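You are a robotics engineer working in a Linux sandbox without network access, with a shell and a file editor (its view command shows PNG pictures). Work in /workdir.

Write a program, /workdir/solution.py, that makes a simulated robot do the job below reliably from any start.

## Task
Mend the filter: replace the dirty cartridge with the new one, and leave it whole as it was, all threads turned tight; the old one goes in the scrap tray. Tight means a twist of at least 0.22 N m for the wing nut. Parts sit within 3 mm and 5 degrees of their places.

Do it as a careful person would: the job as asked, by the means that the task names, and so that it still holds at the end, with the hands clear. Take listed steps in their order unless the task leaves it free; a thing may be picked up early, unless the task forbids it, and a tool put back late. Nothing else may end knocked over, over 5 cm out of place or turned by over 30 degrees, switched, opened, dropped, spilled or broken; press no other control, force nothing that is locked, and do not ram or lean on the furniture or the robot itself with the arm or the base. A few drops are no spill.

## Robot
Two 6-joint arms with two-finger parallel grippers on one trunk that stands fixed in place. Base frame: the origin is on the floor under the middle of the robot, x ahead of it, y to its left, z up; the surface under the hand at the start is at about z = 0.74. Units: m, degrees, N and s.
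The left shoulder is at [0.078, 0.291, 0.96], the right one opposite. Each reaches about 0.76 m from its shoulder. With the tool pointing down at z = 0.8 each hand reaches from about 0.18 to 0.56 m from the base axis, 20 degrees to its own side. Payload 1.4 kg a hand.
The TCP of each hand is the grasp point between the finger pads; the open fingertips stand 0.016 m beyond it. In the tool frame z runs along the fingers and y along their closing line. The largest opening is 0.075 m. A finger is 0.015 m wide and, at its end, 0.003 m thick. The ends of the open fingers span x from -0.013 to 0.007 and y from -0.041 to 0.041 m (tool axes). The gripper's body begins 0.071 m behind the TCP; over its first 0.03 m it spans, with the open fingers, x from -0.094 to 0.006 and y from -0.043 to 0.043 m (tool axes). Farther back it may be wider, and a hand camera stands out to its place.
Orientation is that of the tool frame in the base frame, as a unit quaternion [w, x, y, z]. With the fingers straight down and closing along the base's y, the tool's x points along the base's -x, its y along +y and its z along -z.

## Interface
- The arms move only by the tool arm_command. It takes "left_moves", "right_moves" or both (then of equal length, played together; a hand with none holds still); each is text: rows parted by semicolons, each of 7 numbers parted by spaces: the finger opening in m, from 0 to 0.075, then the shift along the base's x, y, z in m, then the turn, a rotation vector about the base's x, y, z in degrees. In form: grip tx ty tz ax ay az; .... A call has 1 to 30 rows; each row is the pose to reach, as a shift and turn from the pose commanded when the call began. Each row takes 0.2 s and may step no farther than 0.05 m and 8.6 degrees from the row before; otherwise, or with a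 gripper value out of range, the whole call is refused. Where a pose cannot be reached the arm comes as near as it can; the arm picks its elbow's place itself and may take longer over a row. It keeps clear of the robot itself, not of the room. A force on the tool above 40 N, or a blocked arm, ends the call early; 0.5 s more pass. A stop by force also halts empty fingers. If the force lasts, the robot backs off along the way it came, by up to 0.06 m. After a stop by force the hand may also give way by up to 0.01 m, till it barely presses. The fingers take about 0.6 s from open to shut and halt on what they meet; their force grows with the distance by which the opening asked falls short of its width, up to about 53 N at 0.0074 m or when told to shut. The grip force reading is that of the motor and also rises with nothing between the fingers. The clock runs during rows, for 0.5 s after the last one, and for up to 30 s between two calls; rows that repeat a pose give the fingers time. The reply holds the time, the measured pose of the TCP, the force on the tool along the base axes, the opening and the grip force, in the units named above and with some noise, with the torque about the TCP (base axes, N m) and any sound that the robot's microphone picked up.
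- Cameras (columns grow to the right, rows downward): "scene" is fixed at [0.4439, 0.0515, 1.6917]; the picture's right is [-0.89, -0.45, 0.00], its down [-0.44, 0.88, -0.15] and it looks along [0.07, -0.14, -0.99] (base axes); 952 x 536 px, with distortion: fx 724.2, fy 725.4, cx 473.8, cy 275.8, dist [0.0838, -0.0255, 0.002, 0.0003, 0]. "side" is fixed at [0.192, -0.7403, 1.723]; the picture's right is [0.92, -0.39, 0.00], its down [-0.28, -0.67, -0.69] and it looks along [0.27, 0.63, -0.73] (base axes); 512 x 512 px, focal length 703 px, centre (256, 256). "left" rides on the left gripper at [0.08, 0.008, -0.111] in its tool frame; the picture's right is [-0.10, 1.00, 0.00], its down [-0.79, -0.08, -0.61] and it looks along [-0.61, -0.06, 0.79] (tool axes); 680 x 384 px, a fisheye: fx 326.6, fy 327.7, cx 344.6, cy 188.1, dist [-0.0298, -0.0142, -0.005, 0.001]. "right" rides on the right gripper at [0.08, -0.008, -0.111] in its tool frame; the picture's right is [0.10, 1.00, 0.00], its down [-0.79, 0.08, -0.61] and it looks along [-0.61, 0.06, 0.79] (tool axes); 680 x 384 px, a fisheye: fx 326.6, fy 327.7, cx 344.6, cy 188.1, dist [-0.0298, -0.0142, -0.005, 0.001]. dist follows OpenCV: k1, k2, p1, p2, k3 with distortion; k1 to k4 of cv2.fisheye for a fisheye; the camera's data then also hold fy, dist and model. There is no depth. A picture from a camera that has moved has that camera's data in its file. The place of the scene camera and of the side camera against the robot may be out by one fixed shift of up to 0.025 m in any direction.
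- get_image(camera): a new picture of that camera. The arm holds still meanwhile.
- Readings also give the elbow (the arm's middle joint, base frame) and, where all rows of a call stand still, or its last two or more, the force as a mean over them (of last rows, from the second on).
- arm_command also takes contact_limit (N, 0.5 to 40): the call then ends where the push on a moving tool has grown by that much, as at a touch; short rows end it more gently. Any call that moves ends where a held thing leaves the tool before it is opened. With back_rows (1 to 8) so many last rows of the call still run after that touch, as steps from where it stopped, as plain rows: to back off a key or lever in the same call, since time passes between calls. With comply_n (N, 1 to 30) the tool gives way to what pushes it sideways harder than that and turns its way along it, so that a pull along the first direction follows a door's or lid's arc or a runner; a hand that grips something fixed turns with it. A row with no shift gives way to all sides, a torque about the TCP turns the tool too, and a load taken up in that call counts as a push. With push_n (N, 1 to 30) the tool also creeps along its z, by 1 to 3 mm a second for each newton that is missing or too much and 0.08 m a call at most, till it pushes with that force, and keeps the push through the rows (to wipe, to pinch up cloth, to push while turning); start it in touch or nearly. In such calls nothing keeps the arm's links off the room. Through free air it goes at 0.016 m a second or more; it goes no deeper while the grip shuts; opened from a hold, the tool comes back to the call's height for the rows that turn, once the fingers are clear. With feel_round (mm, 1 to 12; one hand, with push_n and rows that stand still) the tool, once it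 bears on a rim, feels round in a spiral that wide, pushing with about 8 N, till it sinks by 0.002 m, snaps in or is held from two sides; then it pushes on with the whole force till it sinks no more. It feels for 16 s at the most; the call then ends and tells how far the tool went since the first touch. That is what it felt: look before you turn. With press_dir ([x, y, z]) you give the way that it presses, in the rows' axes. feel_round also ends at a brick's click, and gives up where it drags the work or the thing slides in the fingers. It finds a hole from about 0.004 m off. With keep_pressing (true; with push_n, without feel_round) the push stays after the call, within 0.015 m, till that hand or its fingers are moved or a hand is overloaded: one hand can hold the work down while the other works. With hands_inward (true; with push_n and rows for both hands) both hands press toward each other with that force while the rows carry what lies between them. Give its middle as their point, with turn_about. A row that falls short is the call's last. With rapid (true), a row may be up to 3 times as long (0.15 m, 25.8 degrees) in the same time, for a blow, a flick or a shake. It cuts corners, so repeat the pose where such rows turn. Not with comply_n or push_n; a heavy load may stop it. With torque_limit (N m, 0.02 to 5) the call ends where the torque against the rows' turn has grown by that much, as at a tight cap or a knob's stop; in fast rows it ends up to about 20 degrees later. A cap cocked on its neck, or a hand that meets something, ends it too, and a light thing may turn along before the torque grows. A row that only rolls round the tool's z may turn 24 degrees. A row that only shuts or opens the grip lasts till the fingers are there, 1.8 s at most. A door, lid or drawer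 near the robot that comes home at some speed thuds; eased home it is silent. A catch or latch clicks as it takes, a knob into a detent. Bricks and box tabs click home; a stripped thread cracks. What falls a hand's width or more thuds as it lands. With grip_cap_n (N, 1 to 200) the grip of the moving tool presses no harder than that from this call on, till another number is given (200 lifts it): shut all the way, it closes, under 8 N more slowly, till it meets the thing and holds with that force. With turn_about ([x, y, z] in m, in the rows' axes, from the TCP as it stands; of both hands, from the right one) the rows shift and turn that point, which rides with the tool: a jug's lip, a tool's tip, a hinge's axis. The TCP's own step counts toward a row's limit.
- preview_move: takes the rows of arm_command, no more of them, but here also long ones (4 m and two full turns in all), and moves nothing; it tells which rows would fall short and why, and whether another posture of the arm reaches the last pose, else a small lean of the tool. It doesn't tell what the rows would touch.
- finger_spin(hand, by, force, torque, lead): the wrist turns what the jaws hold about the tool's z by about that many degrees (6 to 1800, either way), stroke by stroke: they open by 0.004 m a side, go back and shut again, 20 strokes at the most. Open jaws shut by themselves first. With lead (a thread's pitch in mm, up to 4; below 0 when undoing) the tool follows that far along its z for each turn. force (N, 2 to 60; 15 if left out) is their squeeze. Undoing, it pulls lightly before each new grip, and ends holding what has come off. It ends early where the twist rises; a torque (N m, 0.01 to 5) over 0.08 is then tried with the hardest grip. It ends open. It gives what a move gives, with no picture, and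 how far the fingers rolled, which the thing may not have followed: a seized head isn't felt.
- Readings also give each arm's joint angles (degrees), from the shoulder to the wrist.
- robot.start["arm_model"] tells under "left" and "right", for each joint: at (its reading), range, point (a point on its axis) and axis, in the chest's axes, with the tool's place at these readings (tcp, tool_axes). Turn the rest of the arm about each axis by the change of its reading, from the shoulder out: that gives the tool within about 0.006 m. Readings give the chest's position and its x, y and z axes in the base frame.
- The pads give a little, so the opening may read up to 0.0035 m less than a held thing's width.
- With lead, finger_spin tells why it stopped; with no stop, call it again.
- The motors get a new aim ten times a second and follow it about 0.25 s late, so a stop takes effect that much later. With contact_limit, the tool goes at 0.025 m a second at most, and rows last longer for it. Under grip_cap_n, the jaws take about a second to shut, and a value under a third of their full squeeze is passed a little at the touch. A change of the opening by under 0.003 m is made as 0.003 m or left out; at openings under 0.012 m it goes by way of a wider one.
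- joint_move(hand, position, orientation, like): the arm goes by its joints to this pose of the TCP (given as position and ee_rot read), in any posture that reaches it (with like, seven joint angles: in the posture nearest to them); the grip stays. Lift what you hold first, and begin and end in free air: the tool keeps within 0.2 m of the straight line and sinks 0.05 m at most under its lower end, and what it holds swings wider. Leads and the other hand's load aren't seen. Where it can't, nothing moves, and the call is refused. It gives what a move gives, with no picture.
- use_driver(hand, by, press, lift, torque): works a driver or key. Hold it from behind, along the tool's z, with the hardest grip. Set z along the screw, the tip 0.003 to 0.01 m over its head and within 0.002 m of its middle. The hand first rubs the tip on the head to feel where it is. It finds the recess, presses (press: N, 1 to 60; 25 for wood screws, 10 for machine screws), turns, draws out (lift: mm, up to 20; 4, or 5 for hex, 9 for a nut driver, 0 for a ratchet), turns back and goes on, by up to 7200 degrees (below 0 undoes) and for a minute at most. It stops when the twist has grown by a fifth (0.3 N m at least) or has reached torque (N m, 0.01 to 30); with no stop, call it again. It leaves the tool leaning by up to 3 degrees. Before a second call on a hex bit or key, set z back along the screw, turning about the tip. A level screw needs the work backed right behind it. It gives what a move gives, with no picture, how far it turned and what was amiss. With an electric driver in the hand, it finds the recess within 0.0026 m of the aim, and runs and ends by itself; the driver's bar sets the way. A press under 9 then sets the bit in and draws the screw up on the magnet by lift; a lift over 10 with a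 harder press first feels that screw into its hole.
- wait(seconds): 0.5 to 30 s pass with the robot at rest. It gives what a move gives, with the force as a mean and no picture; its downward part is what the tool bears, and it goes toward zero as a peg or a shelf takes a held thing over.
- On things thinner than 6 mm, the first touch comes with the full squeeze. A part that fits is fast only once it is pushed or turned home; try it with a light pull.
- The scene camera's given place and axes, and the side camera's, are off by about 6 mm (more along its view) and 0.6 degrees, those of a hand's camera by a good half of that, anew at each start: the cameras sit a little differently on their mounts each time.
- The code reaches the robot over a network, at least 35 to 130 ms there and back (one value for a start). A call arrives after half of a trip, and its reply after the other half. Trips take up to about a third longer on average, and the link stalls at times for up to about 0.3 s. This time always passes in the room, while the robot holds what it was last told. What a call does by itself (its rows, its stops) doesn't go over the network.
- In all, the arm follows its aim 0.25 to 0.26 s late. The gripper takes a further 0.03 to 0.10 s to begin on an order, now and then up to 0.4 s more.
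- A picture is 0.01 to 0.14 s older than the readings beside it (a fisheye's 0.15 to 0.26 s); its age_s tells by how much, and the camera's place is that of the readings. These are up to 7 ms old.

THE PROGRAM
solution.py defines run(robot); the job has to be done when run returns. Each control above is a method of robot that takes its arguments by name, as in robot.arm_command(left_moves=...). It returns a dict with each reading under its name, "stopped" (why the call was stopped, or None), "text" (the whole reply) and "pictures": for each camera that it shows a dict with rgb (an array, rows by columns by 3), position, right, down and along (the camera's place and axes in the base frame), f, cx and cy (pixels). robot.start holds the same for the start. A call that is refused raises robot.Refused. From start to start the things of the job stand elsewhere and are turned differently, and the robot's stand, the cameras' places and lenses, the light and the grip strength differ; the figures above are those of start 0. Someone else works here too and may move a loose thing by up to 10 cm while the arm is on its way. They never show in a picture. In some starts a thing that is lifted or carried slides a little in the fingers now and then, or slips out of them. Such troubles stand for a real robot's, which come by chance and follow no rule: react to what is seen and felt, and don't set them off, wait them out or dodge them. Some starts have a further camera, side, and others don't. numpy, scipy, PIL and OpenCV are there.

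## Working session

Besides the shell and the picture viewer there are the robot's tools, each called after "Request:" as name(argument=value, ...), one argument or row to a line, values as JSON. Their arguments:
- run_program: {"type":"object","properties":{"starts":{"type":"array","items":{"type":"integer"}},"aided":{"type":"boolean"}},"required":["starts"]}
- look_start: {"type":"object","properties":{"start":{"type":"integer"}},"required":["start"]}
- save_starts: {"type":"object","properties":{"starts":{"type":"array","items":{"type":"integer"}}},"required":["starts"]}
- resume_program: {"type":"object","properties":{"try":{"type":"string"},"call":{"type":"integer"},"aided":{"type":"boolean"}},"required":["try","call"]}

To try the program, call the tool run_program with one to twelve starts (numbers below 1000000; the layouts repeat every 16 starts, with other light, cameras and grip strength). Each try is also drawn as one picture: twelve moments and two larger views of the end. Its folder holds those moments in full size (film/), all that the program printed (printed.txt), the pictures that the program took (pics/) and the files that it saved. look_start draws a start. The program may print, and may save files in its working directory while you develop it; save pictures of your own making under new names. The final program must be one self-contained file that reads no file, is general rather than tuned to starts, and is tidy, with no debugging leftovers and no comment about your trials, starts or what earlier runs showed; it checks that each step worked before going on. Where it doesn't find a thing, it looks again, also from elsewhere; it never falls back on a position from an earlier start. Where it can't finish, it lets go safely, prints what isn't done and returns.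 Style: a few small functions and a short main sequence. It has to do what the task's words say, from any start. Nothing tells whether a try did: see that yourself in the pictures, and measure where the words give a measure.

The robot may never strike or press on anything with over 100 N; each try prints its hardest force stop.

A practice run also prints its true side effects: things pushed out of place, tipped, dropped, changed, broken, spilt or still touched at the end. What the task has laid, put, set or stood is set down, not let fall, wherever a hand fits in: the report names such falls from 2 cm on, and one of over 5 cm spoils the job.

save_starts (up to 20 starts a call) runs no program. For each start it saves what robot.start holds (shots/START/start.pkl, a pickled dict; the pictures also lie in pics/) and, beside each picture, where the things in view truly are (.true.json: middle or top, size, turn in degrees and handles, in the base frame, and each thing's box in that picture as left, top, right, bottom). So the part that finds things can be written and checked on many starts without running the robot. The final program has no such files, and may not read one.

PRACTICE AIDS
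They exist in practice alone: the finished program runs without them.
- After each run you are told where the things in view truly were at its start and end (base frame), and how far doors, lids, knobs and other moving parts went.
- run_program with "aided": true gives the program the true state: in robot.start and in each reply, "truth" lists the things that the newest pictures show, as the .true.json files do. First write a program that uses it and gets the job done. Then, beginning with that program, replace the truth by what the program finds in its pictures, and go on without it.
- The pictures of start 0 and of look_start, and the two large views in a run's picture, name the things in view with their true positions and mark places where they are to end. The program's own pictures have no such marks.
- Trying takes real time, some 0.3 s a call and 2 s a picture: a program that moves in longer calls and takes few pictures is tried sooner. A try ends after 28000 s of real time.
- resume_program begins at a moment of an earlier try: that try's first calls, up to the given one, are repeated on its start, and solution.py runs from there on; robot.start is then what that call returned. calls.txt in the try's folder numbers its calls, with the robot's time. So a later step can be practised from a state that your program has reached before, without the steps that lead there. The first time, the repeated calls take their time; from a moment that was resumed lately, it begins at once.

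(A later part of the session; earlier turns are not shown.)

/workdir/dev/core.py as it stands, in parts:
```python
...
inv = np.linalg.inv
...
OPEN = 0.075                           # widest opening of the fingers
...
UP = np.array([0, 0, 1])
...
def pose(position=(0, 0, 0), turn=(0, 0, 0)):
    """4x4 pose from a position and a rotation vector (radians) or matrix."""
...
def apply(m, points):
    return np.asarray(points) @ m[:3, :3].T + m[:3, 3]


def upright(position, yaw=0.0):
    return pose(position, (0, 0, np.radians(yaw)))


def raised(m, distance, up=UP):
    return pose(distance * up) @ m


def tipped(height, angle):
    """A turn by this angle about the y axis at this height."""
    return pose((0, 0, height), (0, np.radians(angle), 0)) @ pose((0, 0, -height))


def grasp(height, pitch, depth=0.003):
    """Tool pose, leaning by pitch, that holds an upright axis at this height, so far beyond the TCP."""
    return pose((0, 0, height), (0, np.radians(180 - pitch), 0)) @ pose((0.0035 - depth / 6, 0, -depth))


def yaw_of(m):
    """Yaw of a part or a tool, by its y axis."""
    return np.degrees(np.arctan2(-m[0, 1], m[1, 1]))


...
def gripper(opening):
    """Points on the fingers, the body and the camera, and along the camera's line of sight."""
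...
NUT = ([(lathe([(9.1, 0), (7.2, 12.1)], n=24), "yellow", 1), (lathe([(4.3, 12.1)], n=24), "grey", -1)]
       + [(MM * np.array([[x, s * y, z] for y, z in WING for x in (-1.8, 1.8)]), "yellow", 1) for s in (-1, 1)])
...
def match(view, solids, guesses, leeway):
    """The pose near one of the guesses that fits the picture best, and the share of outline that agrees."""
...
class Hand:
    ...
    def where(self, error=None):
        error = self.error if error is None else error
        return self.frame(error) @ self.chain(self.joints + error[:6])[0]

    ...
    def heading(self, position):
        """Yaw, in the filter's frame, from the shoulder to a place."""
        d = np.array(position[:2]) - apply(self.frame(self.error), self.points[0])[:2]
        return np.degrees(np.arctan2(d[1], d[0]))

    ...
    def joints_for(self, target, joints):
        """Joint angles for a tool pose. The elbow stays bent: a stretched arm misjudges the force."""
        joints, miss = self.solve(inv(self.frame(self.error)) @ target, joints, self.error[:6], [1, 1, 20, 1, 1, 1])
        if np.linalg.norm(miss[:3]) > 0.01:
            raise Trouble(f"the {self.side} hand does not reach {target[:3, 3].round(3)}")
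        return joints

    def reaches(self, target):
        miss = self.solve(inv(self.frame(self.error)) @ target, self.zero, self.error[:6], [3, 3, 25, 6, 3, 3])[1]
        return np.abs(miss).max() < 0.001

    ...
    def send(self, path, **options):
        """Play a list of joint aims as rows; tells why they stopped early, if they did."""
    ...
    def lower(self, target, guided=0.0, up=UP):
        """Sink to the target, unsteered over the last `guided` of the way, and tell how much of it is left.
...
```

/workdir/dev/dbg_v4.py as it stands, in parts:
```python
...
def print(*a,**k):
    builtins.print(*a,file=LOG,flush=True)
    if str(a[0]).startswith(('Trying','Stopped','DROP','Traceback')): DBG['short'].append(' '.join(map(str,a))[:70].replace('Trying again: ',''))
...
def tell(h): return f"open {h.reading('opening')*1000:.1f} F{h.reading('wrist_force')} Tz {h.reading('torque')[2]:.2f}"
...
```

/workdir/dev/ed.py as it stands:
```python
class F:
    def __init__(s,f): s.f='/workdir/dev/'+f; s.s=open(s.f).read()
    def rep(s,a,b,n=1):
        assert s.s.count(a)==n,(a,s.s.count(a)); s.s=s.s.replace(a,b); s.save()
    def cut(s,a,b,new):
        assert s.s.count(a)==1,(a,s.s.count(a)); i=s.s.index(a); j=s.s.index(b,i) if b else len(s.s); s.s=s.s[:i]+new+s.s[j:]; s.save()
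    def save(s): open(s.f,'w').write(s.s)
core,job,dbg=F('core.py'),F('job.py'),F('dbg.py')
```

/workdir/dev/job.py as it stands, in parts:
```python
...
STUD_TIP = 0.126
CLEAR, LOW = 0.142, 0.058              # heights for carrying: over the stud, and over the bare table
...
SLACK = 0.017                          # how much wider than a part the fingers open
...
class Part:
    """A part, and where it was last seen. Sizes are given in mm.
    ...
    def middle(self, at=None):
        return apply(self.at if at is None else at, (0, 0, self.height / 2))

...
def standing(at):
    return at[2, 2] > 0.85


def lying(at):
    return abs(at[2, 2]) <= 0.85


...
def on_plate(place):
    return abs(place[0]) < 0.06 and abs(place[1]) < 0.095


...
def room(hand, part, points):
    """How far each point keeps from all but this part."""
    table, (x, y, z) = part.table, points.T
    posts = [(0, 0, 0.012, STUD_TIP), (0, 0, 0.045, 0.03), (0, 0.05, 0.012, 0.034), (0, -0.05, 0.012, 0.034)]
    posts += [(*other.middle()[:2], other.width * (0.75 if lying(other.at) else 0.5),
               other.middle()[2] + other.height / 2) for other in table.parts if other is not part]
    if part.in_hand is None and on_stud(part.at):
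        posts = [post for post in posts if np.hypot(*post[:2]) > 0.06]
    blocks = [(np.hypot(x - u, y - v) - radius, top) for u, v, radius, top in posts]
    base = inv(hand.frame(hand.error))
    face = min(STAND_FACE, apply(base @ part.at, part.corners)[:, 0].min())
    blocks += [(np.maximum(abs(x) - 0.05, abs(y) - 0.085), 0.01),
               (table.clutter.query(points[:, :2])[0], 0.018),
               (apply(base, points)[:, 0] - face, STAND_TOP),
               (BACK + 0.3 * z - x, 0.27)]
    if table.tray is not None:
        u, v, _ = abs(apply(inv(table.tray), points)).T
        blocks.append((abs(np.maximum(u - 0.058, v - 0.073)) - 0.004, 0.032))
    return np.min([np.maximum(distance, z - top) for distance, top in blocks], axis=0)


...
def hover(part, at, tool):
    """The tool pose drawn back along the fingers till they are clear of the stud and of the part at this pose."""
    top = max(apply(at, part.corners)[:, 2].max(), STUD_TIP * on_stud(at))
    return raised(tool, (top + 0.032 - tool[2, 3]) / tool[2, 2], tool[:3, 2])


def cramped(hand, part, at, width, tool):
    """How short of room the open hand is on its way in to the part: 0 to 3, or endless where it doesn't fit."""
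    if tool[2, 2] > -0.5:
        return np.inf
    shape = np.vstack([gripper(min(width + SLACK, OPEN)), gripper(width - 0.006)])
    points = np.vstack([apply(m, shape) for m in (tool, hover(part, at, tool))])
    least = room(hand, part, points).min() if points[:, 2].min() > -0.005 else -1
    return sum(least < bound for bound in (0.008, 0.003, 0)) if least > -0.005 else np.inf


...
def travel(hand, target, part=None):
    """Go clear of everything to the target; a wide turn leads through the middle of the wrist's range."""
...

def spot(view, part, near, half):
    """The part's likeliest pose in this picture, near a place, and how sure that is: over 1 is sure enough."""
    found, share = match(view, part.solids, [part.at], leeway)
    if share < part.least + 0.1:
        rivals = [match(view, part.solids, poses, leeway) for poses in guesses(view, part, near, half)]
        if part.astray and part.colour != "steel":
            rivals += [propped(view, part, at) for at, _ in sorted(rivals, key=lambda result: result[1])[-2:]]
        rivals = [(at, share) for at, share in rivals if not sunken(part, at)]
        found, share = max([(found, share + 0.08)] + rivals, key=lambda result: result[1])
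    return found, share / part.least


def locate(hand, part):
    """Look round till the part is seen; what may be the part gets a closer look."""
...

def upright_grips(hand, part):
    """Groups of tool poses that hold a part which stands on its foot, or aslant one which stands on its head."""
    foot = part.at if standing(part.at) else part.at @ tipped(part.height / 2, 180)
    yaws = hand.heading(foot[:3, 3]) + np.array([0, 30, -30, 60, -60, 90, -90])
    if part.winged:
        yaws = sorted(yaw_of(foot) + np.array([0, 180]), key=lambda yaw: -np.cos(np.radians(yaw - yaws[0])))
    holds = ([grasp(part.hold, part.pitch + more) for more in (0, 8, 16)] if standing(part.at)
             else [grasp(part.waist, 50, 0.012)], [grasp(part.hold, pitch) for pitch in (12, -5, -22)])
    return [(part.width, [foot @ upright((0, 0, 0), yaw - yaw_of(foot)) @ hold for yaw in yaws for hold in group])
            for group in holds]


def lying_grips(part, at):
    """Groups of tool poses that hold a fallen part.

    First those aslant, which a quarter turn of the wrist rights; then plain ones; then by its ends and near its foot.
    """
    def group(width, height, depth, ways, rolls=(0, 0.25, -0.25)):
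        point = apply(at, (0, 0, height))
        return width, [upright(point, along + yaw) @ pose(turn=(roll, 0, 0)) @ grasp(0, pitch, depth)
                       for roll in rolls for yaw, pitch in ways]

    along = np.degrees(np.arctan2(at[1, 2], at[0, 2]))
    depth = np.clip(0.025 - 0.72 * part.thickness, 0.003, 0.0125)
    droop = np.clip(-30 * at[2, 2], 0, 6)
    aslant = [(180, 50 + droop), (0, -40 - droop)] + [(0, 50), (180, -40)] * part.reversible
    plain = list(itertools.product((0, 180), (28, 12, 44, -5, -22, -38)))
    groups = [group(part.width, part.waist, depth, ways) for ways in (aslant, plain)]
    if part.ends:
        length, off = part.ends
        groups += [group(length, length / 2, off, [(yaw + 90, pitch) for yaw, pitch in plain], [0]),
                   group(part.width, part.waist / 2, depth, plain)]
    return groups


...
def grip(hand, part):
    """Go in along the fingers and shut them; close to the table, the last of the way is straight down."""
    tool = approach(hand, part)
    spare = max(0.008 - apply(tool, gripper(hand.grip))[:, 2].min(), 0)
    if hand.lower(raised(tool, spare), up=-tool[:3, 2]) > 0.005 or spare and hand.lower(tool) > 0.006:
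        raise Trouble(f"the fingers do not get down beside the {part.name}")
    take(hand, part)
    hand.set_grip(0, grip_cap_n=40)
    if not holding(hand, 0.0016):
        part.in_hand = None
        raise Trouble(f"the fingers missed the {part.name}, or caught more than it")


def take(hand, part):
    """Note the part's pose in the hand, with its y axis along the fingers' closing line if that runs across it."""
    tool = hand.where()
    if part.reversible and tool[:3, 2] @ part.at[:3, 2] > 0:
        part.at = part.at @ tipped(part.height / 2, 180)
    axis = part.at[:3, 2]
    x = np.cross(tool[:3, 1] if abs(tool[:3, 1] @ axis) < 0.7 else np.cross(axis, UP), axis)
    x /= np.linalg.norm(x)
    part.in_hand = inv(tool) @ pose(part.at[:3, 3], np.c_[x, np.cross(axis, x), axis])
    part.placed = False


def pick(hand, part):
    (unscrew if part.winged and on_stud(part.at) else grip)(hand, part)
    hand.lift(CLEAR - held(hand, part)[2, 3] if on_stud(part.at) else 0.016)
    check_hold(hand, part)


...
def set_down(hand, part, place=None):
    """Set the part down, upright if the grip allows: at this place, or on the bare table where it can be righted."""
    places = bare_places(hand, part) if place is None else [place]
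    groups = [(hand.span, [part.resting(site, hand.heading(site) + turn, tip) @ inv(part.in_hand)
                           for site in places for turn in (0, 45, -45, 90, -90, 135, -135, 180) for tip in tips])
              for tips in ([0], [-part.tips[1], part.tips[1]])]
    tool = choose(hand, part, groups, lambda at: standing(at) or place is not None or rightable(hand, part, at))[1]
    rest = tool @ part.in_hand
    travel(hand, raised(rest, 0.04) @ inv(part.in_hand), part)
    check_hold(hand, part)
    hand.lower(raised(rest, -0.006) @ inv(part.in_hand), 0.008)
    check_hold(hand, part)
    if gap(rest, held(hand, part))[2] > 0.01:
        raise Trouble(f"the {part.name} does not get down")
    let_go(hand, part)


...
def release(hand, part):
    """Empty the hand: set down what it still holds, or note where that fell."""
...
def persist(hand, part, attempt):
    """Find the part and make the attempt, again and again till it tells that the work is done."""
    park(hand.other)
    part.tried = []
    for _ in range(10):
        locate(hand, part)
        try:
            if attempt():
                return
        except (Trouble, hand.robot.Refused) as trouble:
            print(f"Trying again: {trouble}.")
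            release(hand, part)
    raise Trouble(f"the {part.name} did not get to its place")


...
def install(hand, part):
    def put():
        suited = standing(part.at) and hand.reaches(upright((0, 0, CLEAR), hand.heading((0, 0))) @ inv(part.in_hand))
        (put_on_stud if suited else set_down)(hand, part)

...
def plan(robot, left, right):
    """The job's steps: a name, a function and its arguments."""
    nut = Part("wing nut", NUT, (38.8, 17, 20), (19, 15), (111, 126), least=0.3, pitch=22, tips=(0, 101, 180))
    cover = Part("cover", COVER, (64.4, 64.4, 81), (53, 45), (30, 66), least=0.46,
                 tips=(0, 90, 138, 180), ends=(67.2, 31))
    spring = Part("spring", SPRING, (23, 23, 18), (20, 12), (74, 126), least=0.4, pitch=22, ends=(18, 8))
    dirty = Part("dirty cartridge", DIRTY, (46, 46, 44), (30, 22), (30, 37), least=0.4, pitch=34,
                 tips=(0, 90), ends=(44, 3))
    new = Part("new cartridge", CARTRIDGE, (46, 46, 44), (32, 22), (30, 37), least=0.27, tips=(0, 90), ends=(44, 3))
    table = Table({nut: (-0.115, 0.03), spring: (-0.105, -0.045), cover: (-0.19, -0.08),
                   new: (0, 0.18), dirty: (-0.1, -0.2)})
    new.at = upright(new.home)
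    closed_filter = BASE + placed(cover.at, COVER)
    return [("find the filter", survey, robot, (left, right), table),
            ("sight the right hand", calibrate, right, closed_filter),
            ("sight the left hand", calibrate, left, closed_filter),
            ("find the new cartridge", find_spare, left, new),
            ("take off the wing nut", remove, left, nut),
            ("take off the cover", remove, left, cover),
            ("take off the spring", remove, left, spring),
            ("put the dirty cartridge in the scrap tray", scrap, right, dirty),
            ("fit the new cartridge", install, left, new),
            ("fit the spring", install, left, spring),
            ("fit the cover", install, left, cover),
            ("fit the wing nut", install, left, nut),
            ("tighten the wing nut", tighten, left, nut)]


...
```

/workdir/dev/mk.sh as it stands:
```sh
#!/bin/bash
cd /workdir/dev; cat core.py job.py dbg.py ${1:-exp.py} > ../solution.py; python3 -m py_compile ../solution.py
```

```bash
cd /workdir/dev; cat > /tmp/e11.py <<'EOF'
exec(open('/workdir/dev/ed.py').read())
job.rep('''    posts = [(0, 0, 0.012, STUD_TIP), (0, 0, 0.045, 0.03), (0, 0.05, 0.012, 0.034), (0, -0.05, 0.012, 0.034)]
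''','''    posts = [(0, 0, 0.012, STUD_TIP), (0, 0, 0.038, 0.03), (0, 0.05, 0.012, 0.034), (0, -0.05, 0.012, 0.034)]
''')
job.rep('''    blocks += [(np.maximum(abs(x) - 0.05, abs(y) - 0.085), 0.01),
''','''    blocks += [(np.maximum(abs(x) - 0.05, abs(y) - 0.085), 0.008),
               (np.max([abs(x) - 0.041, 0.85 * abs(x) + 0.53 * abs(y) - 0.047, abs(y) - 0.062], axis=0), 0.022),
''')
job.rep('''    shape = np.vstack([gripper(min(width + SLACK, OPEN)), gripper(width - 0.006)])
    points = np.vstack([apply(m, shape) for m in (tool, hover(part, at, tool))])
    least = room(hand, part, points).min() if points[:, 2].min() > -0.005 else -1
''','''    shape = np.vstack([gripper(min(width + SLACK, OPEN)), gripper(width - 0.006)])
    if np.any(apply(tool, shape)[:, 2] < np.where(shape[:, 2] > -0.05, -0.005, 0.004)):
        return np.inf
    least = room(hand, part, np.vstack([apply(m, shape) for m in (tool, hover(part, at, tool))])).min()
''')
job.rep('''def spot(view, part, near, half):''','''def grounded(view, part, at):
    """A small part's pose, slid along the line of sight till it rests on the table, if it nearly does."""
    low, ray = apply(at, part.corners)[:, 2].min(), part.middle(at) - view.pose[:3, 3]
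    near = part.height < 0.03 and low < 0.007 and not on_plate(part.middle(at))
    return pose(-ray * low / ray[2]) @ at if near else at


def spot(view, part, near, half):''')
job.rep('''    return found, share / part.least
''','''    return grounded(view, part, found), share / part.least
''')
job.cut('def upright_grips(hand, part):','def lying_grips','''def upright_grips(hand, part):
    """Groups of tool poses that hold a part which stands on its foot, or aslant one which stands on its head.

    A winged part is held by its wings' tips, or failing that across its hub.
    """
    def group(width, turn, holds):
        yaws = hand.heading(foot[:3, 3]) + np.array([0, 30, -30, 60, -60, 90, -90])
        if part.winged:
            yaws = sorted(yaw_of(foot) + turn + np.array([0, 180]), key=lambda yaw: -np.cos(np.radians(yaw - yaws[0])))
        return width, [foot @ upright((0, 0, 0), yaw - yaw_of(foot)) @ hold for yaw in yaws for hold in holds]

    foot = part.at if standing(part.at) else part.at @ tipped(part.height / 2, 180)
    usual = ([grasp(part.hold, part.pitch + more) for more in (0, 8, 16)] if standing(part.at)
             else [grasp(part.waist, 50, 0.012)])
    groups = [group(part.width, 0, holds) for holds in (usual, [grasp(part.hold, pitch) for pitch in (12, -5, -22)])]
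    if part.winged:
        groups.append(group(part.thickness, 90, [grasp(0.005, pitch, 0.013) for pitch in (22, 40, 5, -15, -35, 58)]))
    return groups


''')
job.rep('''    droop = np.clip(-30 * at[2, 2], 0, 6)
    aslant = [(180, 50 + droop), (0, -40 - droop)] + [(0, 50), (180, -40)] * part.reversible
''','''    aslant = [(180, 50), (0, -40)] + [(0, 50), (180, -40)] * part.reversible + [(180, 42), (0, -33)]
''')
job.rep('''    x = np.cross(tool[:3, 1] if abs(tool[:3, 1] @ axis) < 0.7 else np.cross(axis, UP), axis)
''','''    y = part.at[:3, 1] if part.winged and hand.span < part.width else tool[:3, 1]
    x = np.cross(y if abs(y @ axis) < 0.7 else np.cross(axis, UP), axis)
''')
job.rep('''              for tips in ([0], [-part.tips[1], part.tips[1]])]''','''              for tips in ([0], [-10, 10, -20, 20], [-part.tips[1], part.tips[1]])]''')
job.rep('''    """Set the part down, upright if the grip allows: at this place, or on the bare table where it can be righted."""''',
'''    """Set the part down, on its foot if the grip allows: at this place, or on bare table where it can be righted."""''')
job.rep('''        suited = standing(part.at) and hand.reaches(upright((0, 0, CLEAR), hand.heading((0, 0))) @ inv(part.in_hand))
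''','''        over_stud = upright((0, 0, CLEAR), hand.heading((0, 0))) @ inv(part.in_hand)
        suited = standing(part.at) and hand.span == part.width and hand.reaches(over_stud)
''')
job.rep('''    nut = Part("wing nut", NUT, (38.8, 17, 20), (19, 15), (111, 126), least=0.3, pitch=22, tips=(0, 101, 180))''',
'''    nut = Part("wing nut", NUT, (38.8, 17, 20), (19, 15), (111, 126), least=0.3, pitch=22,
               tips=(0, 101, 180), ends=(12.5, 12))''')
EOF
python3 /tmp/e11.py; awk 'length>120{print FILENAME": "FNR": "length}' core.py job.py
cat > exp_nut.py <<'EOF'
DBG['last']=5
_remove=remove
def remove(hand,part):
    _remove(hand,part); rng=DBG['rng']
    for k in range(3):
        for _ in range(3):
            try: locate(hand,part); pick(hand,part); break
            except Trouble as t: print('setup',t); release(hand,part)
        t=rng.uniform(0.12,0.85); p=np.array([*(part.home[:2]*t),0.142 if t<0.7 else rng.uniform(0.058,0.142)])
        travel(hand,upright(p,hand.heading(p)+rng.uniform(0,60))@inv(part.in_hand),part)
        tool=hand.where(); aim=[hand.joints_for(pose((-0.012*i,0.003*i,0))@tool,hand.joints) for i in (1,2,3)]
        hand.grip=hand.span+0.008; hand.send(aim); n=DBG['robot'].n
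        print('DROP',k,(p*1000).round())
        release(hand,part); DBG['save'](4,f'ckd{k}.pkl'); print('  ck',k,DBG['robot'].n)
        _remove(hand,part)
        print('DROP recovered',k,DBG['robot'].n-n,DBG['robot'].t(part.name))
EOF
./mk.sh exp_nut.py
```

```text
(no output)
```

Request:
run_program(
  starts=[120,121,122,123,124,125,126,131],
  aided=true,
)

```text
start 120: the program ran to its end; ended at 1401 s after 985 calls; force stops 0; side effects: none; picture: runs/029_start120/film.png
truly, at the start (base frame, m): new cartridge middle [0.53, 0.274, 0.762], turned -89.0 degrees; finned filter cover middle [0.5, 0.05, 0.81], turned -90.0 degrees; wing nut middle [0.5, 0.05, 0.861], turned -90.0 degrees; scrap top [0.55, -0.18, 0.744], turned -90.0 degrees; front sprocket middle [0.28, 0.17, 0.748], turned -78.0 degrees; smallest silver gear middle [0.34, 0.29, 0.749], turned -94.0 degrees; scrap tray middle [0.55, -0.18, 0.756], turned -90.0 degrees
truly, at the end (base frame, m): new cartridge middle [0.53, 0.274, 0.762], turned -89.0 degrees; finned filter cover middle [0.5, 0.05, 0.81], turned -90.0 degrees; wing nut middle [0.487, 0.274, 0.748], turned -148.0 degrees; scrap top [0.55, -0.18, 0.744], turned -90.0 degrees; smallest silver gear middle [0.34, 0.29, 0.749], turned -94.0 degrees; front sprocket middle [0.28, 0.17, 0.748], turned -78.0 degrees; scrap tray middle [0.55, -0.18, 0.756], turned -90.0 degrees
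24 notes; last: ['Stopped: the wing nut did not get to its place. Not done: take off the'] END 985 t 952

start 121: the program ran to its end; ended at 2566 s after 1469 calls; force stops 0; side effects: none; picture: runs/029_start121/film.png
truly, at the start (base frame, m): new cartridge middle [0.554, 0.199, 0.762], turned -117.0 degrees; finned filter cover middle [0.5, 0.05, 0.81], turned -90.0 degrees; wing nut middle [0.5, 0.05, 0.861], turned -90.0 degrees; scrap top [0.55, -0.18, 0.744], turned -90.0 degrees; front sprocket middle [0.28, 0.17, 0.748], turned -78.0 degrees; smallest silver gear middle [0.34, 0.29, 0.749], turned -94.0 degrees; scrap tray middle [0.55, -0.18, 0.756], turned -90.0 degrees
truly, at the end (base frame, m): new cartridge middle [0.554, 0.199, 0.762], turned -117.0 degrees; finned filter cover middle [0.5, 0.05, 0.81], turned -90.0 degrees; wing nut middle [0.479, 0.054, 0.847], turned -92.0 degrees; scrap top [0.55, -0.18, 0.744], turned -90.0 degrees; smallest silver gear middle [0.34, 0.29, 0.749], turned -94.0 degrees; front sprocket middle [0.28, 0.17, 0.748], turned -78.0 degrees; scrap tray middle [0.55, -0.18, 0.756], turned -90.0 degrees
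30 notes; last: ['Stopped: the wing nut did not get to its place. Not done: take off the'] END 1469 t 1852

start 122: the program ran to its end; ended at 1685 s after 1423 calls; force stops 0; side effects: none; picture: runs/029_start122/film.png
truly, at the start (base frame, m): new cartridge middle [0.521, 0.294, 0.762], turned -125.0 degrees; finned filter cover middle [0.5, 0.05, 0.81], turned -90.0 degrees; wing nut middle [0.5, 0.05, 0.861], turned -90.0 degrees; scrap top [0.55, -0.18, 0.744], turned -90.0 degrees; front sprocket middle [0.28, 0.17, 0.748], turned -78.0 degrees; smallest silver gear middle [0.34, 0.29, 0.749], turned -94.0 degrees; scrap tray middle [0.55, -0.18, 0.756], turned -90.0 degrees
truly, at the end (base frame, m): new cartridge middle [0.521, 0.294, 0.762], turned -125.0 degrees; finned filter cover middle [0.5, 0.05, 0.81], turned -90.0 degrees; wing nut middle [0.384, 0.08, 0.75], turned -123.0 degrees; scrap top [0.55, -0.18, 0.744], turned -90.0 degrees; smallest silver gear middle [0.34, 0.29, 0.749], turned -94.0 degrees; front sprocket middle [0.28, 0.17, 0.748], turned -78.0 degrees; scrap tray middle [0.55, -0.18, 0.756], turned -90.0 degrees
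16 notes; last: ['DROP recovered 2 555 [-116.0, 30.0, 10.0, -123.0, 0]'] END 1423 t 1159

start 123: the program ran to its end; ended at 1540 s after 1099 calls; force stops 0; side effects: none; picture: runs/029_start123/film.png
truly, at the start (base frame, m): new cartridge middle [0.564, 0.205, 0.762], turned -88.0 degrees; finned filter cover middle [0.5, 0.05, 0.81], turned -90.0 degrees; wing nut middle [0.5, 0.05, 0.861], turned -90.0 degrees; scrap top [0.55, -0.18, 0.744], turned -90.0 degrees; front sprocket middle [0.28, 0.17, 0.748], turned -78.0 degrees; smallest silver gear middle [0.34, 0.29, 0.749], turned -94.0 degrees; scrap tray middle [0.55, -0.18, 0.756], turned -90.0 degrees
truly, at the end (base frame, m): new cartridge middle [0.564, 0.205, 0.762], turned -88.0 degrees; finned filter cover middle [0.5, 0.05, 0.81], turned -90.0 degrees; wing nut middle [0.385, 0.081, 0.75], turned -124.0 degrees; scrap top [0.55, -0.18, 0.744], turned -90.0 degrees; smallest silver gear middle [0.34, 0.29, 0.749], turned -94.0 degrees; front sprocket middle [0.28, 0.17, 0.748], turned -78.0 degrees; scrap tray middle [0.55, -0.18, 0.756], turned -90.0 degrees
18 notes; last: ['DROP recovered 2 62 [-115.0, 31.0, 10.0, -124.0, 0]'] END 1099 t 1024

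start 124: the program ran to its end; ended at 1011 s after 729 calls; force stops 0; side effects: none; picture: runs/029_start124/film.png
truly, at the start (base frame, m): new cartridge middle [0.507, 0.231, 0.762], turned -53.0 degrees; finned filter cover middle [0.5, 0.05, 0.81], turned -90.0 degrees; wing nut middle [0.5, 0.05, 0.861], turned -90.0 degrees; scrap top [0.55, -0.18, 0.744], turned -90.0 degrees; front sprocket middle [0.28, 0.17, 0.748], turned -78.0 degrees; smallest silver gear middle [0.34, 0.29, 0.749], turned -94.0 degrees; scrap tray middle [0.55, -0.18, 0.756], turned -90.0 degrees
truly, at the end (base frame, m): new cartridge middle [0.507, 0.231, 0.762], turned -53.0 degrees; finned filter cover middle [0.5, 0.05, 0.81], turned -90.0 degrees; wing nut middle [0.386, 0.081, 0.75], turned -125.0 degrees; scrap top [0.55, -0.18, 0.744], turned -90.0 degrees; smallest silver gear middle [0.34, 0.29, 0.749], turned -94.0 degrees; front sprocket middle [0.28, 0.17, 0.748], turned -78.0 degrees; scrap tray middle [0.55, -0.18, 0.756], turned -90.0 degrees
9 notes; last: ['DROP recovered 2 63 [-114.0, 31.0, 10.0, -125.0, 0]'] END 729 t 778

start 125: the program ran to its end; ended at 1721 s after 1273 calls; force stops 0; side effects: none; picture: runs/029_start125/film.png
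truly, at the start (base frame, m): new cartridge middle [0.492, 0.25, 0.762], turned -61.0 degrees; finned filter cover middle [0.5, 0.05, 0.81], turned -90.0 degrees; wing nut middle [0.5, 0.05, 0.861], turned -90.0 degrees; scrap top [0.55, -0.18, 0.744], turned -90.0 degrees; front sprocket middle [0.28, 0.17, 0.748], turned -78.0 degrees; smallest silver gear middle [0.34, 0.29, 0.749], turned -94.0 degrees; scrap tray middle [0.55, -0.18, 0.756], turned -90.0 degrees
truly, at the end (base frame, m): new cartridge middle [0.492, 0.25, 0.762], turned -61.0 degrees; finned filter cover middle [0.5, 0.05, 0.81], turned -92.0 degrees; wing nut middle [0.383, 0.08, 0.75], turned -125.0 degrees; scrap top [0.55, -0.18, 0.744], turned -90.0 degrees; smallest silver gear middle [0.34, 0.29, 0.749], turned -94.0 degrees; front sprocket middle [0.28, 0.17, 0.748], turned -78.0 degrees; scrap tray middle [0.55, -0.18, 0.756], turned -90.0 degrees
19 notes; last: ['DROP recovered 2 124 [-117.0, 30.0, 10.0, -125.0, 0]'] END 1273 t 1139

start 126: the program ran to its end; ended at 1287 s after 653 calls; force stops 0; side effects: none; picture: runs/029_start126/film.png
truly, at the start (base frame, m): new cartridge middle [0.525, 0.199, 0.762], turned -98.0 degrees; finned filter cover middle [0.5, 0.05, 0.81], turned -90.0 degrees; wing nut middle [0.5, 0.05, 0.861], turned -90.0 degrees; scrap top [0.55, -0.18, 0.744], turned -90.0 degrees; front sprocket middle [0.28, 0.17, 0.748], turned -78.0 degrees; smallest silver gear middle [0.34, 0.29, 0.749], turned -94.0 degrees; scrap tray middle [0.55, -0.18, 0.756], turned -90.0 degrees
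truly, at the end (base frame, m): new cartridge middle [0.525, 0.199, 0.762], turned -98.0 degrees; finned filter cover middle [0.5, 0.05, 0.81], turned -90.0 degrees; wing nut middle [0.477, 0.054, 0.847], turned -83.0 degrees; scrap top [0.55, -0.18, 0.744], turned -90.0 degrees; smallest silver gear middle [0.34, 0.29, 0.749], turned -94.0 degrees; front sprocket middle [0.28, 0.17, 0.748], turned -78.0 degrees; scrap tray middle [0.55, -0.18, 0.756], turned -90.0 degrees
8 notes; last: ['Stopped: the left hand does not reach [0.1 0.  0.1]. Not done: take of'] END 653 t 1097

start 131: the program ran to its end; ended at 882 s after 547 calls; force stops 0; side effects: none; picture: runs/029_start131/film.png
truly, at the start (base frame, m): new cartridge middle [0.408, 0.222, 0.762], turned -56.0 degrees; finned filter cover middle [0.5, 0.1, 0.81], turned -90.0 degrees; wing nut middle [0.5, 0.1, 0.861], turned -90.0 degrees; scrap top [0.55, -0.13, 0.744], turned -90.0 degrees; front sprocket middle [0.28, 0.22, 0.748], turned -78.0 degrees; smallest silver gear middle [0.34, 0.34, 0.749], turned -94.0 degrees; scrap tray middle [0.55, -0.13, 0.756], turned -90.0 degrees
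truly, at the end (base frame, m): new cartridge middle [0.408, 0.222, 0.762], turned -56.0 degrees; finned filter cover middle [0.5, 0.1, 0.81], turned -90.0 degrees; wing nut middle [0.392, 0.126, 0.75], turned 61.0 degrees; scrap top [0.55, -0.13, 0.744], turned -90.0 degrees; smallest silver gear middle [0.34, 0.34, 0.749], turned -94.0 degrees; front sprocket middle [0.28, 0.22, 0.748], turned -78.0 degrees; scrap tray middle [0.55, -0.13, 0.756], turned -90.0 degrees
6 notes; last: ['DROP recovered 2 64 [-108.0, 26.0, 10.0, 61.0, 0]'] END 547 t 684
```

```bash
cd /workdir/runs; python3 - <<'EOF'
import glob,re,collections
for d in sorted(glob.glob('029_start*')):
    L=open(d+'/log.txt').read().split('\n'); cur=None
    def flush(res):
        print(d[-3:],cur['drop'],'->',cur['true'],res,dict(collections.Counter(cur['msgs'])),' '.join(cur['ch'][:12]))
    for l in L:
        if re.match(r'DROP \d',l): cur=dict(drop=l[5:].replace('.',''),true=None,msgs=[],ch=[])
        elif cur and l.startswith('DROP rec'): flush('OK '+l.split()[3]); cur=None
        elif cur and l.startswith('Stopped'): flush('FAIL'); cur=None
        elif cur and l.startswith('Trying'): cur['msgs'].append(' '.join(l.split()[3:7]))
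        elif cur and 'chose' in l: cur['ch'].append(re.search(r'\[\((\d+), (\d+)',l).expand(r'\1.\2'))
        elif cur and cur['true'] is None and 'true [' in l and '(old)' not in l: cur['true']=re.search(r'true (\[[^]]*\])',l).group(1).replace('.0','')
EOF
```

```text
120 0 [-79  21 142] -> [-80, 23, 10, -99, 0] OK 69 {} 0.1 0.0 0.0 0.0
120 1 [-68  18 142] -> [-66, 18, 10, -66, 0] OK 65 {} 0.2 0.0
120 2 [-61  16 142] -> [-139, 71, 8, -53, 101] FAIL {'fingers missed the wing': 4, 'fingers do not get': 3, 'hand: the wing nut': 1, 'right hand has no': 10} 1.0 2.7 0.2 1.0 1.0 2.25 0.1 0.2 0.1 1.0 2.745 0.1
121 0 [-17   5 142] -> [-91, 13, 8, -146, 101] OK 135 {'wing nut does not': 1} 0.2 1.16 1.50 0.0 0.0 0.0
121 1 [-30   8 142] -> [-125, -41, 7, 123, 123] OK 188 {'fingers do not get': 1, 'fingers missed the wing': 1} 0.1 0.2 2.2 0.2 0.2 1.18
121 2 [-22   6 142] -> [-21, 4, 107, -92, 0] FAIL {'left hand has no': 8, 'wing nut is no': 2, 'hand: the wing nut': 1, 'right hand has no': 10} 1.0 3.0
122 0 [-73  19 142] -> [-73, 20, 10, -72, 0] OK 62 {} 0.2 0.0
122 1 [-25   7 142] -> [-103, -5, 8, -122, 101] OK 451 {'fingers do not get': 1, 'fingers missed the wing': 3} 1.0 2.409 0.1 1.0 1.0 2.7 0.2 1.0 0.0 0.0
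122 2 [-21   5 142] -> [-105, 43, 8, 70, 101] OK 555 {'fingers missed the wing': 4, 'fingers do not get': 1, 'hand: the wing nut': 1} 1.0 2.0 2.9 0.1 0.2 1.3 0.7 2.0 2.29 1.6 2.2 0.2
123 0 [-35   9 142] -> [-187, 52, 8, -85, 101] OK 510 {'in row 15 (left': 1, 'fingers missed the wing': 7, 'fingers do not get': 1, 'hand: the wing nut': 1} 1.9 2.4 1.0 1.0 1.0 1.0 2.7 0.2 0.1 0.2 1.6 1.6
123 1 [-39  10 142] -> [-79, 12, 8, 176, 101] OK 180 {'fingers missed the wing': 2} 2.6 2.7 0.2 0.2 0.3 1.7
123 2 [-54  14 142] -> [-92, -101, 10, -120, 0] OK 62 {} 0.0 0.0
124 0 [-30   8 142] -> [-95, -38, 8, 74, 101] OK 243 {'wing nut is not': 1, 'fingers do not get': 1, 'fingers missed the wing': 1} 1.0 2.7 2.151 0.1 1.0 0.0 0.0
124 1 [-69  18 142] -> [-69, 18, 10, -94, 0] OK 62 {} 0.1 0.0
124 2 [-83  22  83] -> [-82, 22, 10, -98, 0] OK 63 {} 0.1 0.0
125 0 [-98  25  82] -> [-101, 25, 10, -120, 0] OK 63 {} 1.0 0.0 0.1
125 1 [-58  15 142] -> [-159, 45, 8, 115, 101] OK 737 {'fingers do not get': 3, 'fingers missed the wing': 9, 'hand: the wing nut': 1} 0.1 1.1 2.7 0.2 1.0 2.7 0.2 1.0 1.2 2.6 2.7 0.2
125 2 [-98  25 125] -> [-99, 26, 10, -114, 0] OK 124 {} 1.0 1.0 2.7 0.2 0.0 0.0 0.0
126 0 [-20   5 142] -> [-23, 4, 107, -83, 0] FAIL {'wing nut is no': 5, 'hand: the wing nut': 1} 2.0 3.1 2.6 0.0 1.4
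131 0 [-89  23 108] -> [-92, 24, 10, -62, 0] OK 60 {} 0.1 0.0
131 1 [-30   8 142] -> [-126, -48, 10, 80, 0] OK 63 {} 0.0 0.0
131 2 [-95  25  82] -> [-97, 25, 10, 101, 0] OK 64 {} 0.1 0.0
```

```bash
cd /workdir/runs; awk '/^DROP 1/,/^DROP recovered 1/' 029_start125/log.txt | grep -vE "preview_move|via|UNSURE" | sed -E 's/wing nut //; s/share \[([0-9.]+)[^]]*\]/s\1/; s/marks /m/; s/ +/ /g; s/\.0,/,/g; s/moved.*open/open/; s/ F\[.*//' | cut -c1-150 | head -48
```

```text
DROP 1 [-58. 15. 142.]
 ck 1 382
 [385] spot [-149.2 49.8 9.6] yaw -155 tilt 102.2 s0.62 m0.57 true [-159, 45, 8, 115, 101] err [ 1. 0.4 -0.5] 
 [386] chose [(0, 1)] at [-168.5 40.1 16.9] y-h -115 pitch -40 roll 0 w 39 room 23
 [391] spot [-150.6 51.9 11.1] yaw -157 tilt 105.2 s0.61 m0.31 true [-159, 45, 8, 115, 101] err [-0.2 2.5 0.5] 
 # 392 arm_command ["left hand out of reach, approached as far as the arm can: row 1 (row 1: the arm would meet the robot's body; short by 0.005 m and
 # 393 arm_command ["left hand out of reach, approached as far as the arm can: row 1 (row 1: the arm would meet the robot's body; short by 0.005 m and
 # 394 arm_command ["left hand out of reach, approached as far as the arm can: row 1 (row 1: the arm would meet the robot's body; short by 0.005 m and
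Trying again: the fingers do not get down beside the wing nut.
 [399] spot [-149.3 49.9 10.1] yaw -154 tilt 105.5 s0.6 m0.47 true [-159, 45, 8, 115, 101] err [ 1.2 0.3 -0.5] 
 [400] chose [(1, 1)] at [-158.5 44.9 18.1] y-h -115 pitch 12 roll 0 w 39 room 24
 [405] spot [-148. 49. 9.3] yaw -156 tilt 100.5 s0.53 m0.20 true [-159, 45, 8, 115, 101] err [ 2.1 -0.3 -0.5] 
 [425] hold [-149.1 51.4 14.1] yaw -158 tilt 89.3 s0.27 m0.08 true [-159, 47, 15, 112, 101] err [ 0.7 0.6 -0.8] open 38.3
 [428] chose [(2, 7)] at [-113.6 33. 19.4] y-h 95 pitch 4 roll -1 w 39 room 13
 [434] hold [-122.8 22.7 50.6] yaw 53 tilt 100.5 s0.35 m0.42 true [-119, 30, 51, -37, 112] err [ 2.1 0.6 -2.2] open 38.3
 [454] hold [-120.7 23.9 6.3] yaw 55 tilt 100.8 s0.36 m0.36 true [-117, 32, 8, -35, 113] err [ 2. -0. -3.5] open 38.3
 [459] let go at [-120.1 23.3 7.9] tilt 100.8
 [463] spot [-122.9 21.4 10.6] yaw 55 tilt 103.6 s0.47 m0.53 true [-117, 29, 8, -33, 101] err [-0.9 0.7 0.2] 
 [464] chose [(0, 2)] at [-110.5 41.9 15.4] y-h -88 pitch 42 roll 0 w 39 room 13
 [468] spot [-120.8 22.1 9.4] yaw 57 tilt 101.1 s0.43 m0.34 true [-117, 29, 8, -33, 101] err [ 1.2 1.5 -0.5] 
Trying again: the fingers missed the wing nut, or caught more than it.
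 [494] spot [-121. 13.7 9.1] yaw 34 tilt 99.5 s0.49 m0.51 true [-113, 19, 8, -55, 101] err [-0.1 0.5 -0.6] 
 [495] chose [(1, 0)] at [-114.8 18.2 17. ] y-h 72 pitch 28 roll 0 w 39 room 19
 [499] spot [-121.7 11.9 9.1] yaw 35 tilt 99.5 s0.55 m0.50 true [-113, 19, 8, -55, 101] err [-0.8 -1.2 -0.6] 
 [519] hold [-124.9 15. 19.5] yaw 33 tilt 109.0 s0.28 m0.44 true [-116, 20, 19, -64, 100] err [-1.1 0.3 -2.8] open 37.7
 [524] chose [(2, 7)] at [-115.7 27.5 20.9] y-h 93 pitch 36 roll -3 w 39 room 23
 [526] hold [-121.6 21.6 49.6] yaw 55 tilt 102.3 s0.31 m0.49 true [-114, 30, 49, -39, 92] err [-2. -0.4 -1.6] open 37.7
 [547] hold [-121.8 21.1 9.5] yaw 56 tilt 102.2 s0.38 m0.40 true [-115, 31, 8, -39, 96] err [-1.3 -1.9 -0.6] open 37.7
 [552] let go at [-122.2 20.9 10. ] tilt 102.0
 [555] spot [-121.1 23.6 10.6] yaw 50 tilt 104.1 s0.39 m0.54 true [-114, 32, 8, -40, 101] err [-1.3 -0.6 0.2] 
 [556] chose [(0, 2)] at [-106.8 42.9 15.3] y-h -94 pitch 42 roll 0 w 39 room 8
 [560] spot [-119.3 25.2 9.4] yaw 50 tilt 101.0 s0.45 m0.31 true [-114, 32, 8, -40, 101] err [ 0.7 0.9 -0.5] 
Trying again: the fingers missed the wing nut, or caught more than it.
 [587] spot [-122.3 17.8 9.3] yaw 34 tilt 100.1 s0.53 m0.48 true [-114, 23, 8, -58, 101] err [-0.4 0.6 -0.4] 
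 [588] chose [(1, 0)] at [-116.2 22.3 17. ] y-h 71 pitch 28 roll 0 w 39 room 21
 [592] spot [-123.3 16.8 9.1] yaw 32 tilt 99.3 s0.57 m0.50 true [-114, 23, 8, -58, 101] err [-1.1 -0.7 -0.6] 
 # 611 arm_command ['stopped in row 1 (left hand): the held thing left the tool; the commanded pose is now the measured one']
Trying again: the fingers missed the wing nut, or caught more than it.
 [617] spot [-117.8 19.8 9. ] yaw 20 tilt 99.2 s0.53 m0.56 true [-108, 23, 8, -73, 101] err [-0.5 0.1 -0.6] 
 [618] chose [(1, 2)] at [-113. 21.5 14.6] y-h 55 pitch 44 roll 0 w 39 room 31
 [622] spot [-122.3 19.3 10.6] yaw 24 tilt 108.3 s0.55 m0.48 true [-108, 23, 8, -73, 101] err [-5.5 -0.2 -0.5] 
 # 642 arm_command ['stopped in row 1 (left hand): the held thing left the tool; the commanded pose is now the measured one']
Trying again: the fingers missed the wing nut, or caught more than it.
 [647] spot [-92.5 29. 11.9] yaw 38 tilt 116.0 s0.49 m0.54 true [-85, 35, 7, -54, 123] err [-0.7 -0.1 0.5] 
 [648] chose [(2, 6)] at [-92.9 37.9 19. ] y-h -17 pitch 28 roll 0 w 12 room 12
 [652] spot [-92.4 30.5 12.5] yaw 35 tilt 121.5 s0.42 m0.42 true [-85, 35, 7, -54, 123] err [-0.5 0.5 0.2] 
 [674] hold [-93.5 33.6 18.8] yaw 35 tilt 121.7 s0.11 m0.31 true [-87, 39, 15, -47, 97] err [ 0.4 -0.4 -1.4] open 11.9
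 [677] chose [(2, 7)] at [-125.9 28.6 17.8] y-h 4 pitch 33 roll 15 w 12 room 20
```

```bash
cd /workdir/dev; cat > /tmp/e12.py <<'EOF'
exec(open('/workdir/dev/ed.py').read())
job.rep('''    First those aslant, which a quarter turn of the wrist rights; then plain ones; then by its ends and near its foot.
    """
''','''    First those aslant, which a quarter turn of the wrist rights; then plain ones; then by its ends and near its foot.
    The lower the part, the nearer to the fingertips' lowest corner it is taken.
    """
''')
job.rep('''                       for roll in rolls for yaw, pitch in ways]
''','''                       @ pose((-low * max(pitch, 0) / 120, 0, 0)) for roll in rolls for yaw, pitch in ways]
''')
job.rep('''    depth = np.clip(0.025 - 0.72 * part.thickness, 0.003, 0.0125)
''','''    low = np.clip(0.022 - 0.72 * part.thickness, 0, 0.0095)
''')
job.rep('''group(part.width, part.waist, depth, ways)''','''group(part.width, part.waist, 0.003 + low, ways)''')
job.rep('''group(part.width, part.waist / 2, depth, plain)''','''group(part.width, part.waist / 2, 0.003 + low, plain)''')
job.rep('''    if hand.lower(raised(tool, spare), up=-tool[:3, 2]) > 0.005 or spare and hand.lower(tool) > 0.006:
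''','''    bottom = raised(tool, -0.002 * (part.winged and lying(part.at)))
    if hand.lower(raised(tool, spare), up=-tool[:3, 2]) > 0.005 or spare and hand.lower(bottom) > 0.007:
''')
job.rep('''    part.tried = []
    for _ in range(10):''','''    part.tried = []
    for _ in range(14):''')
EOF
python3 /tmp/e12.py; awk 'length>120{print FILENAME": "FNR": "length}' core.py job.py
sed -i 's/t=rng.uniform(0.12,0.85)/t=rng.uniform(0.24,0.52)/' exp_nut.py
cat >> exp_nut.py <<'EOF'
_holding=holding
def holding(hand,excess=0.004):
    r=_holding(hand,excess)
    if not r: print('     not holding',tell(hand),'span',hand.span)
    return r
EOF
./mk.sh exp_nut.py
cat > /tmp/drops.py <<'EOF'
import glob,re,collections,sys
tot=collections.Counter()
for d in sorted(glob.glob('/workdir/runs/'+sys.argv[1]+'_start*')):
    L=open(d+'/log.txt').read().split('\n'); cur=None
    def flush(res):
        tot[res.split()[0]]+=1; print(d[-3:],cur['drop'][:1],cur['true'],res,' '.join(cur['ch'])[:150])
    for l in L:
        if re.match(r'DROP \d',l): cur=dict(drop=l[5:].replace('.',''),true=None,ch=[],pick=True)
        elif cur and l.startswith('DROP rec'): flush('OK '+l.split()[3]); cur=None
        elif cur and l.startswith(('Stopped','Traceback')): flush('FAIL'); cur=None
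        elif cur and l.startswith('Trying'):
            k={'missed':'M','do not get':'D','no room':'R','no longer':'N','other hand':'|','not in the f':'L','left the tool':'L','does not get':'G'}
            cur['ch'].append(next((v for a,v in k.items() if a in l),'?'))
        elif cur and 'chose' in l: cur['ch'].append(re.search(r'\[\((\d+), (\d+)',l).expand(r'\1:')+re.search(r'pitch (-?\d+)',l).group(1))
        elif cur and 'let go' in l: cur['ch'].append('/')
        elif cur and cur['true'] is None and 'true [' in l and '(old)' not in l: cur['true']=re.search(r'true (\[[^]]*\])',l).group(1).replace('.0','').replace(' ','')
print(tot)
EOF
```

```text
(no output)
```

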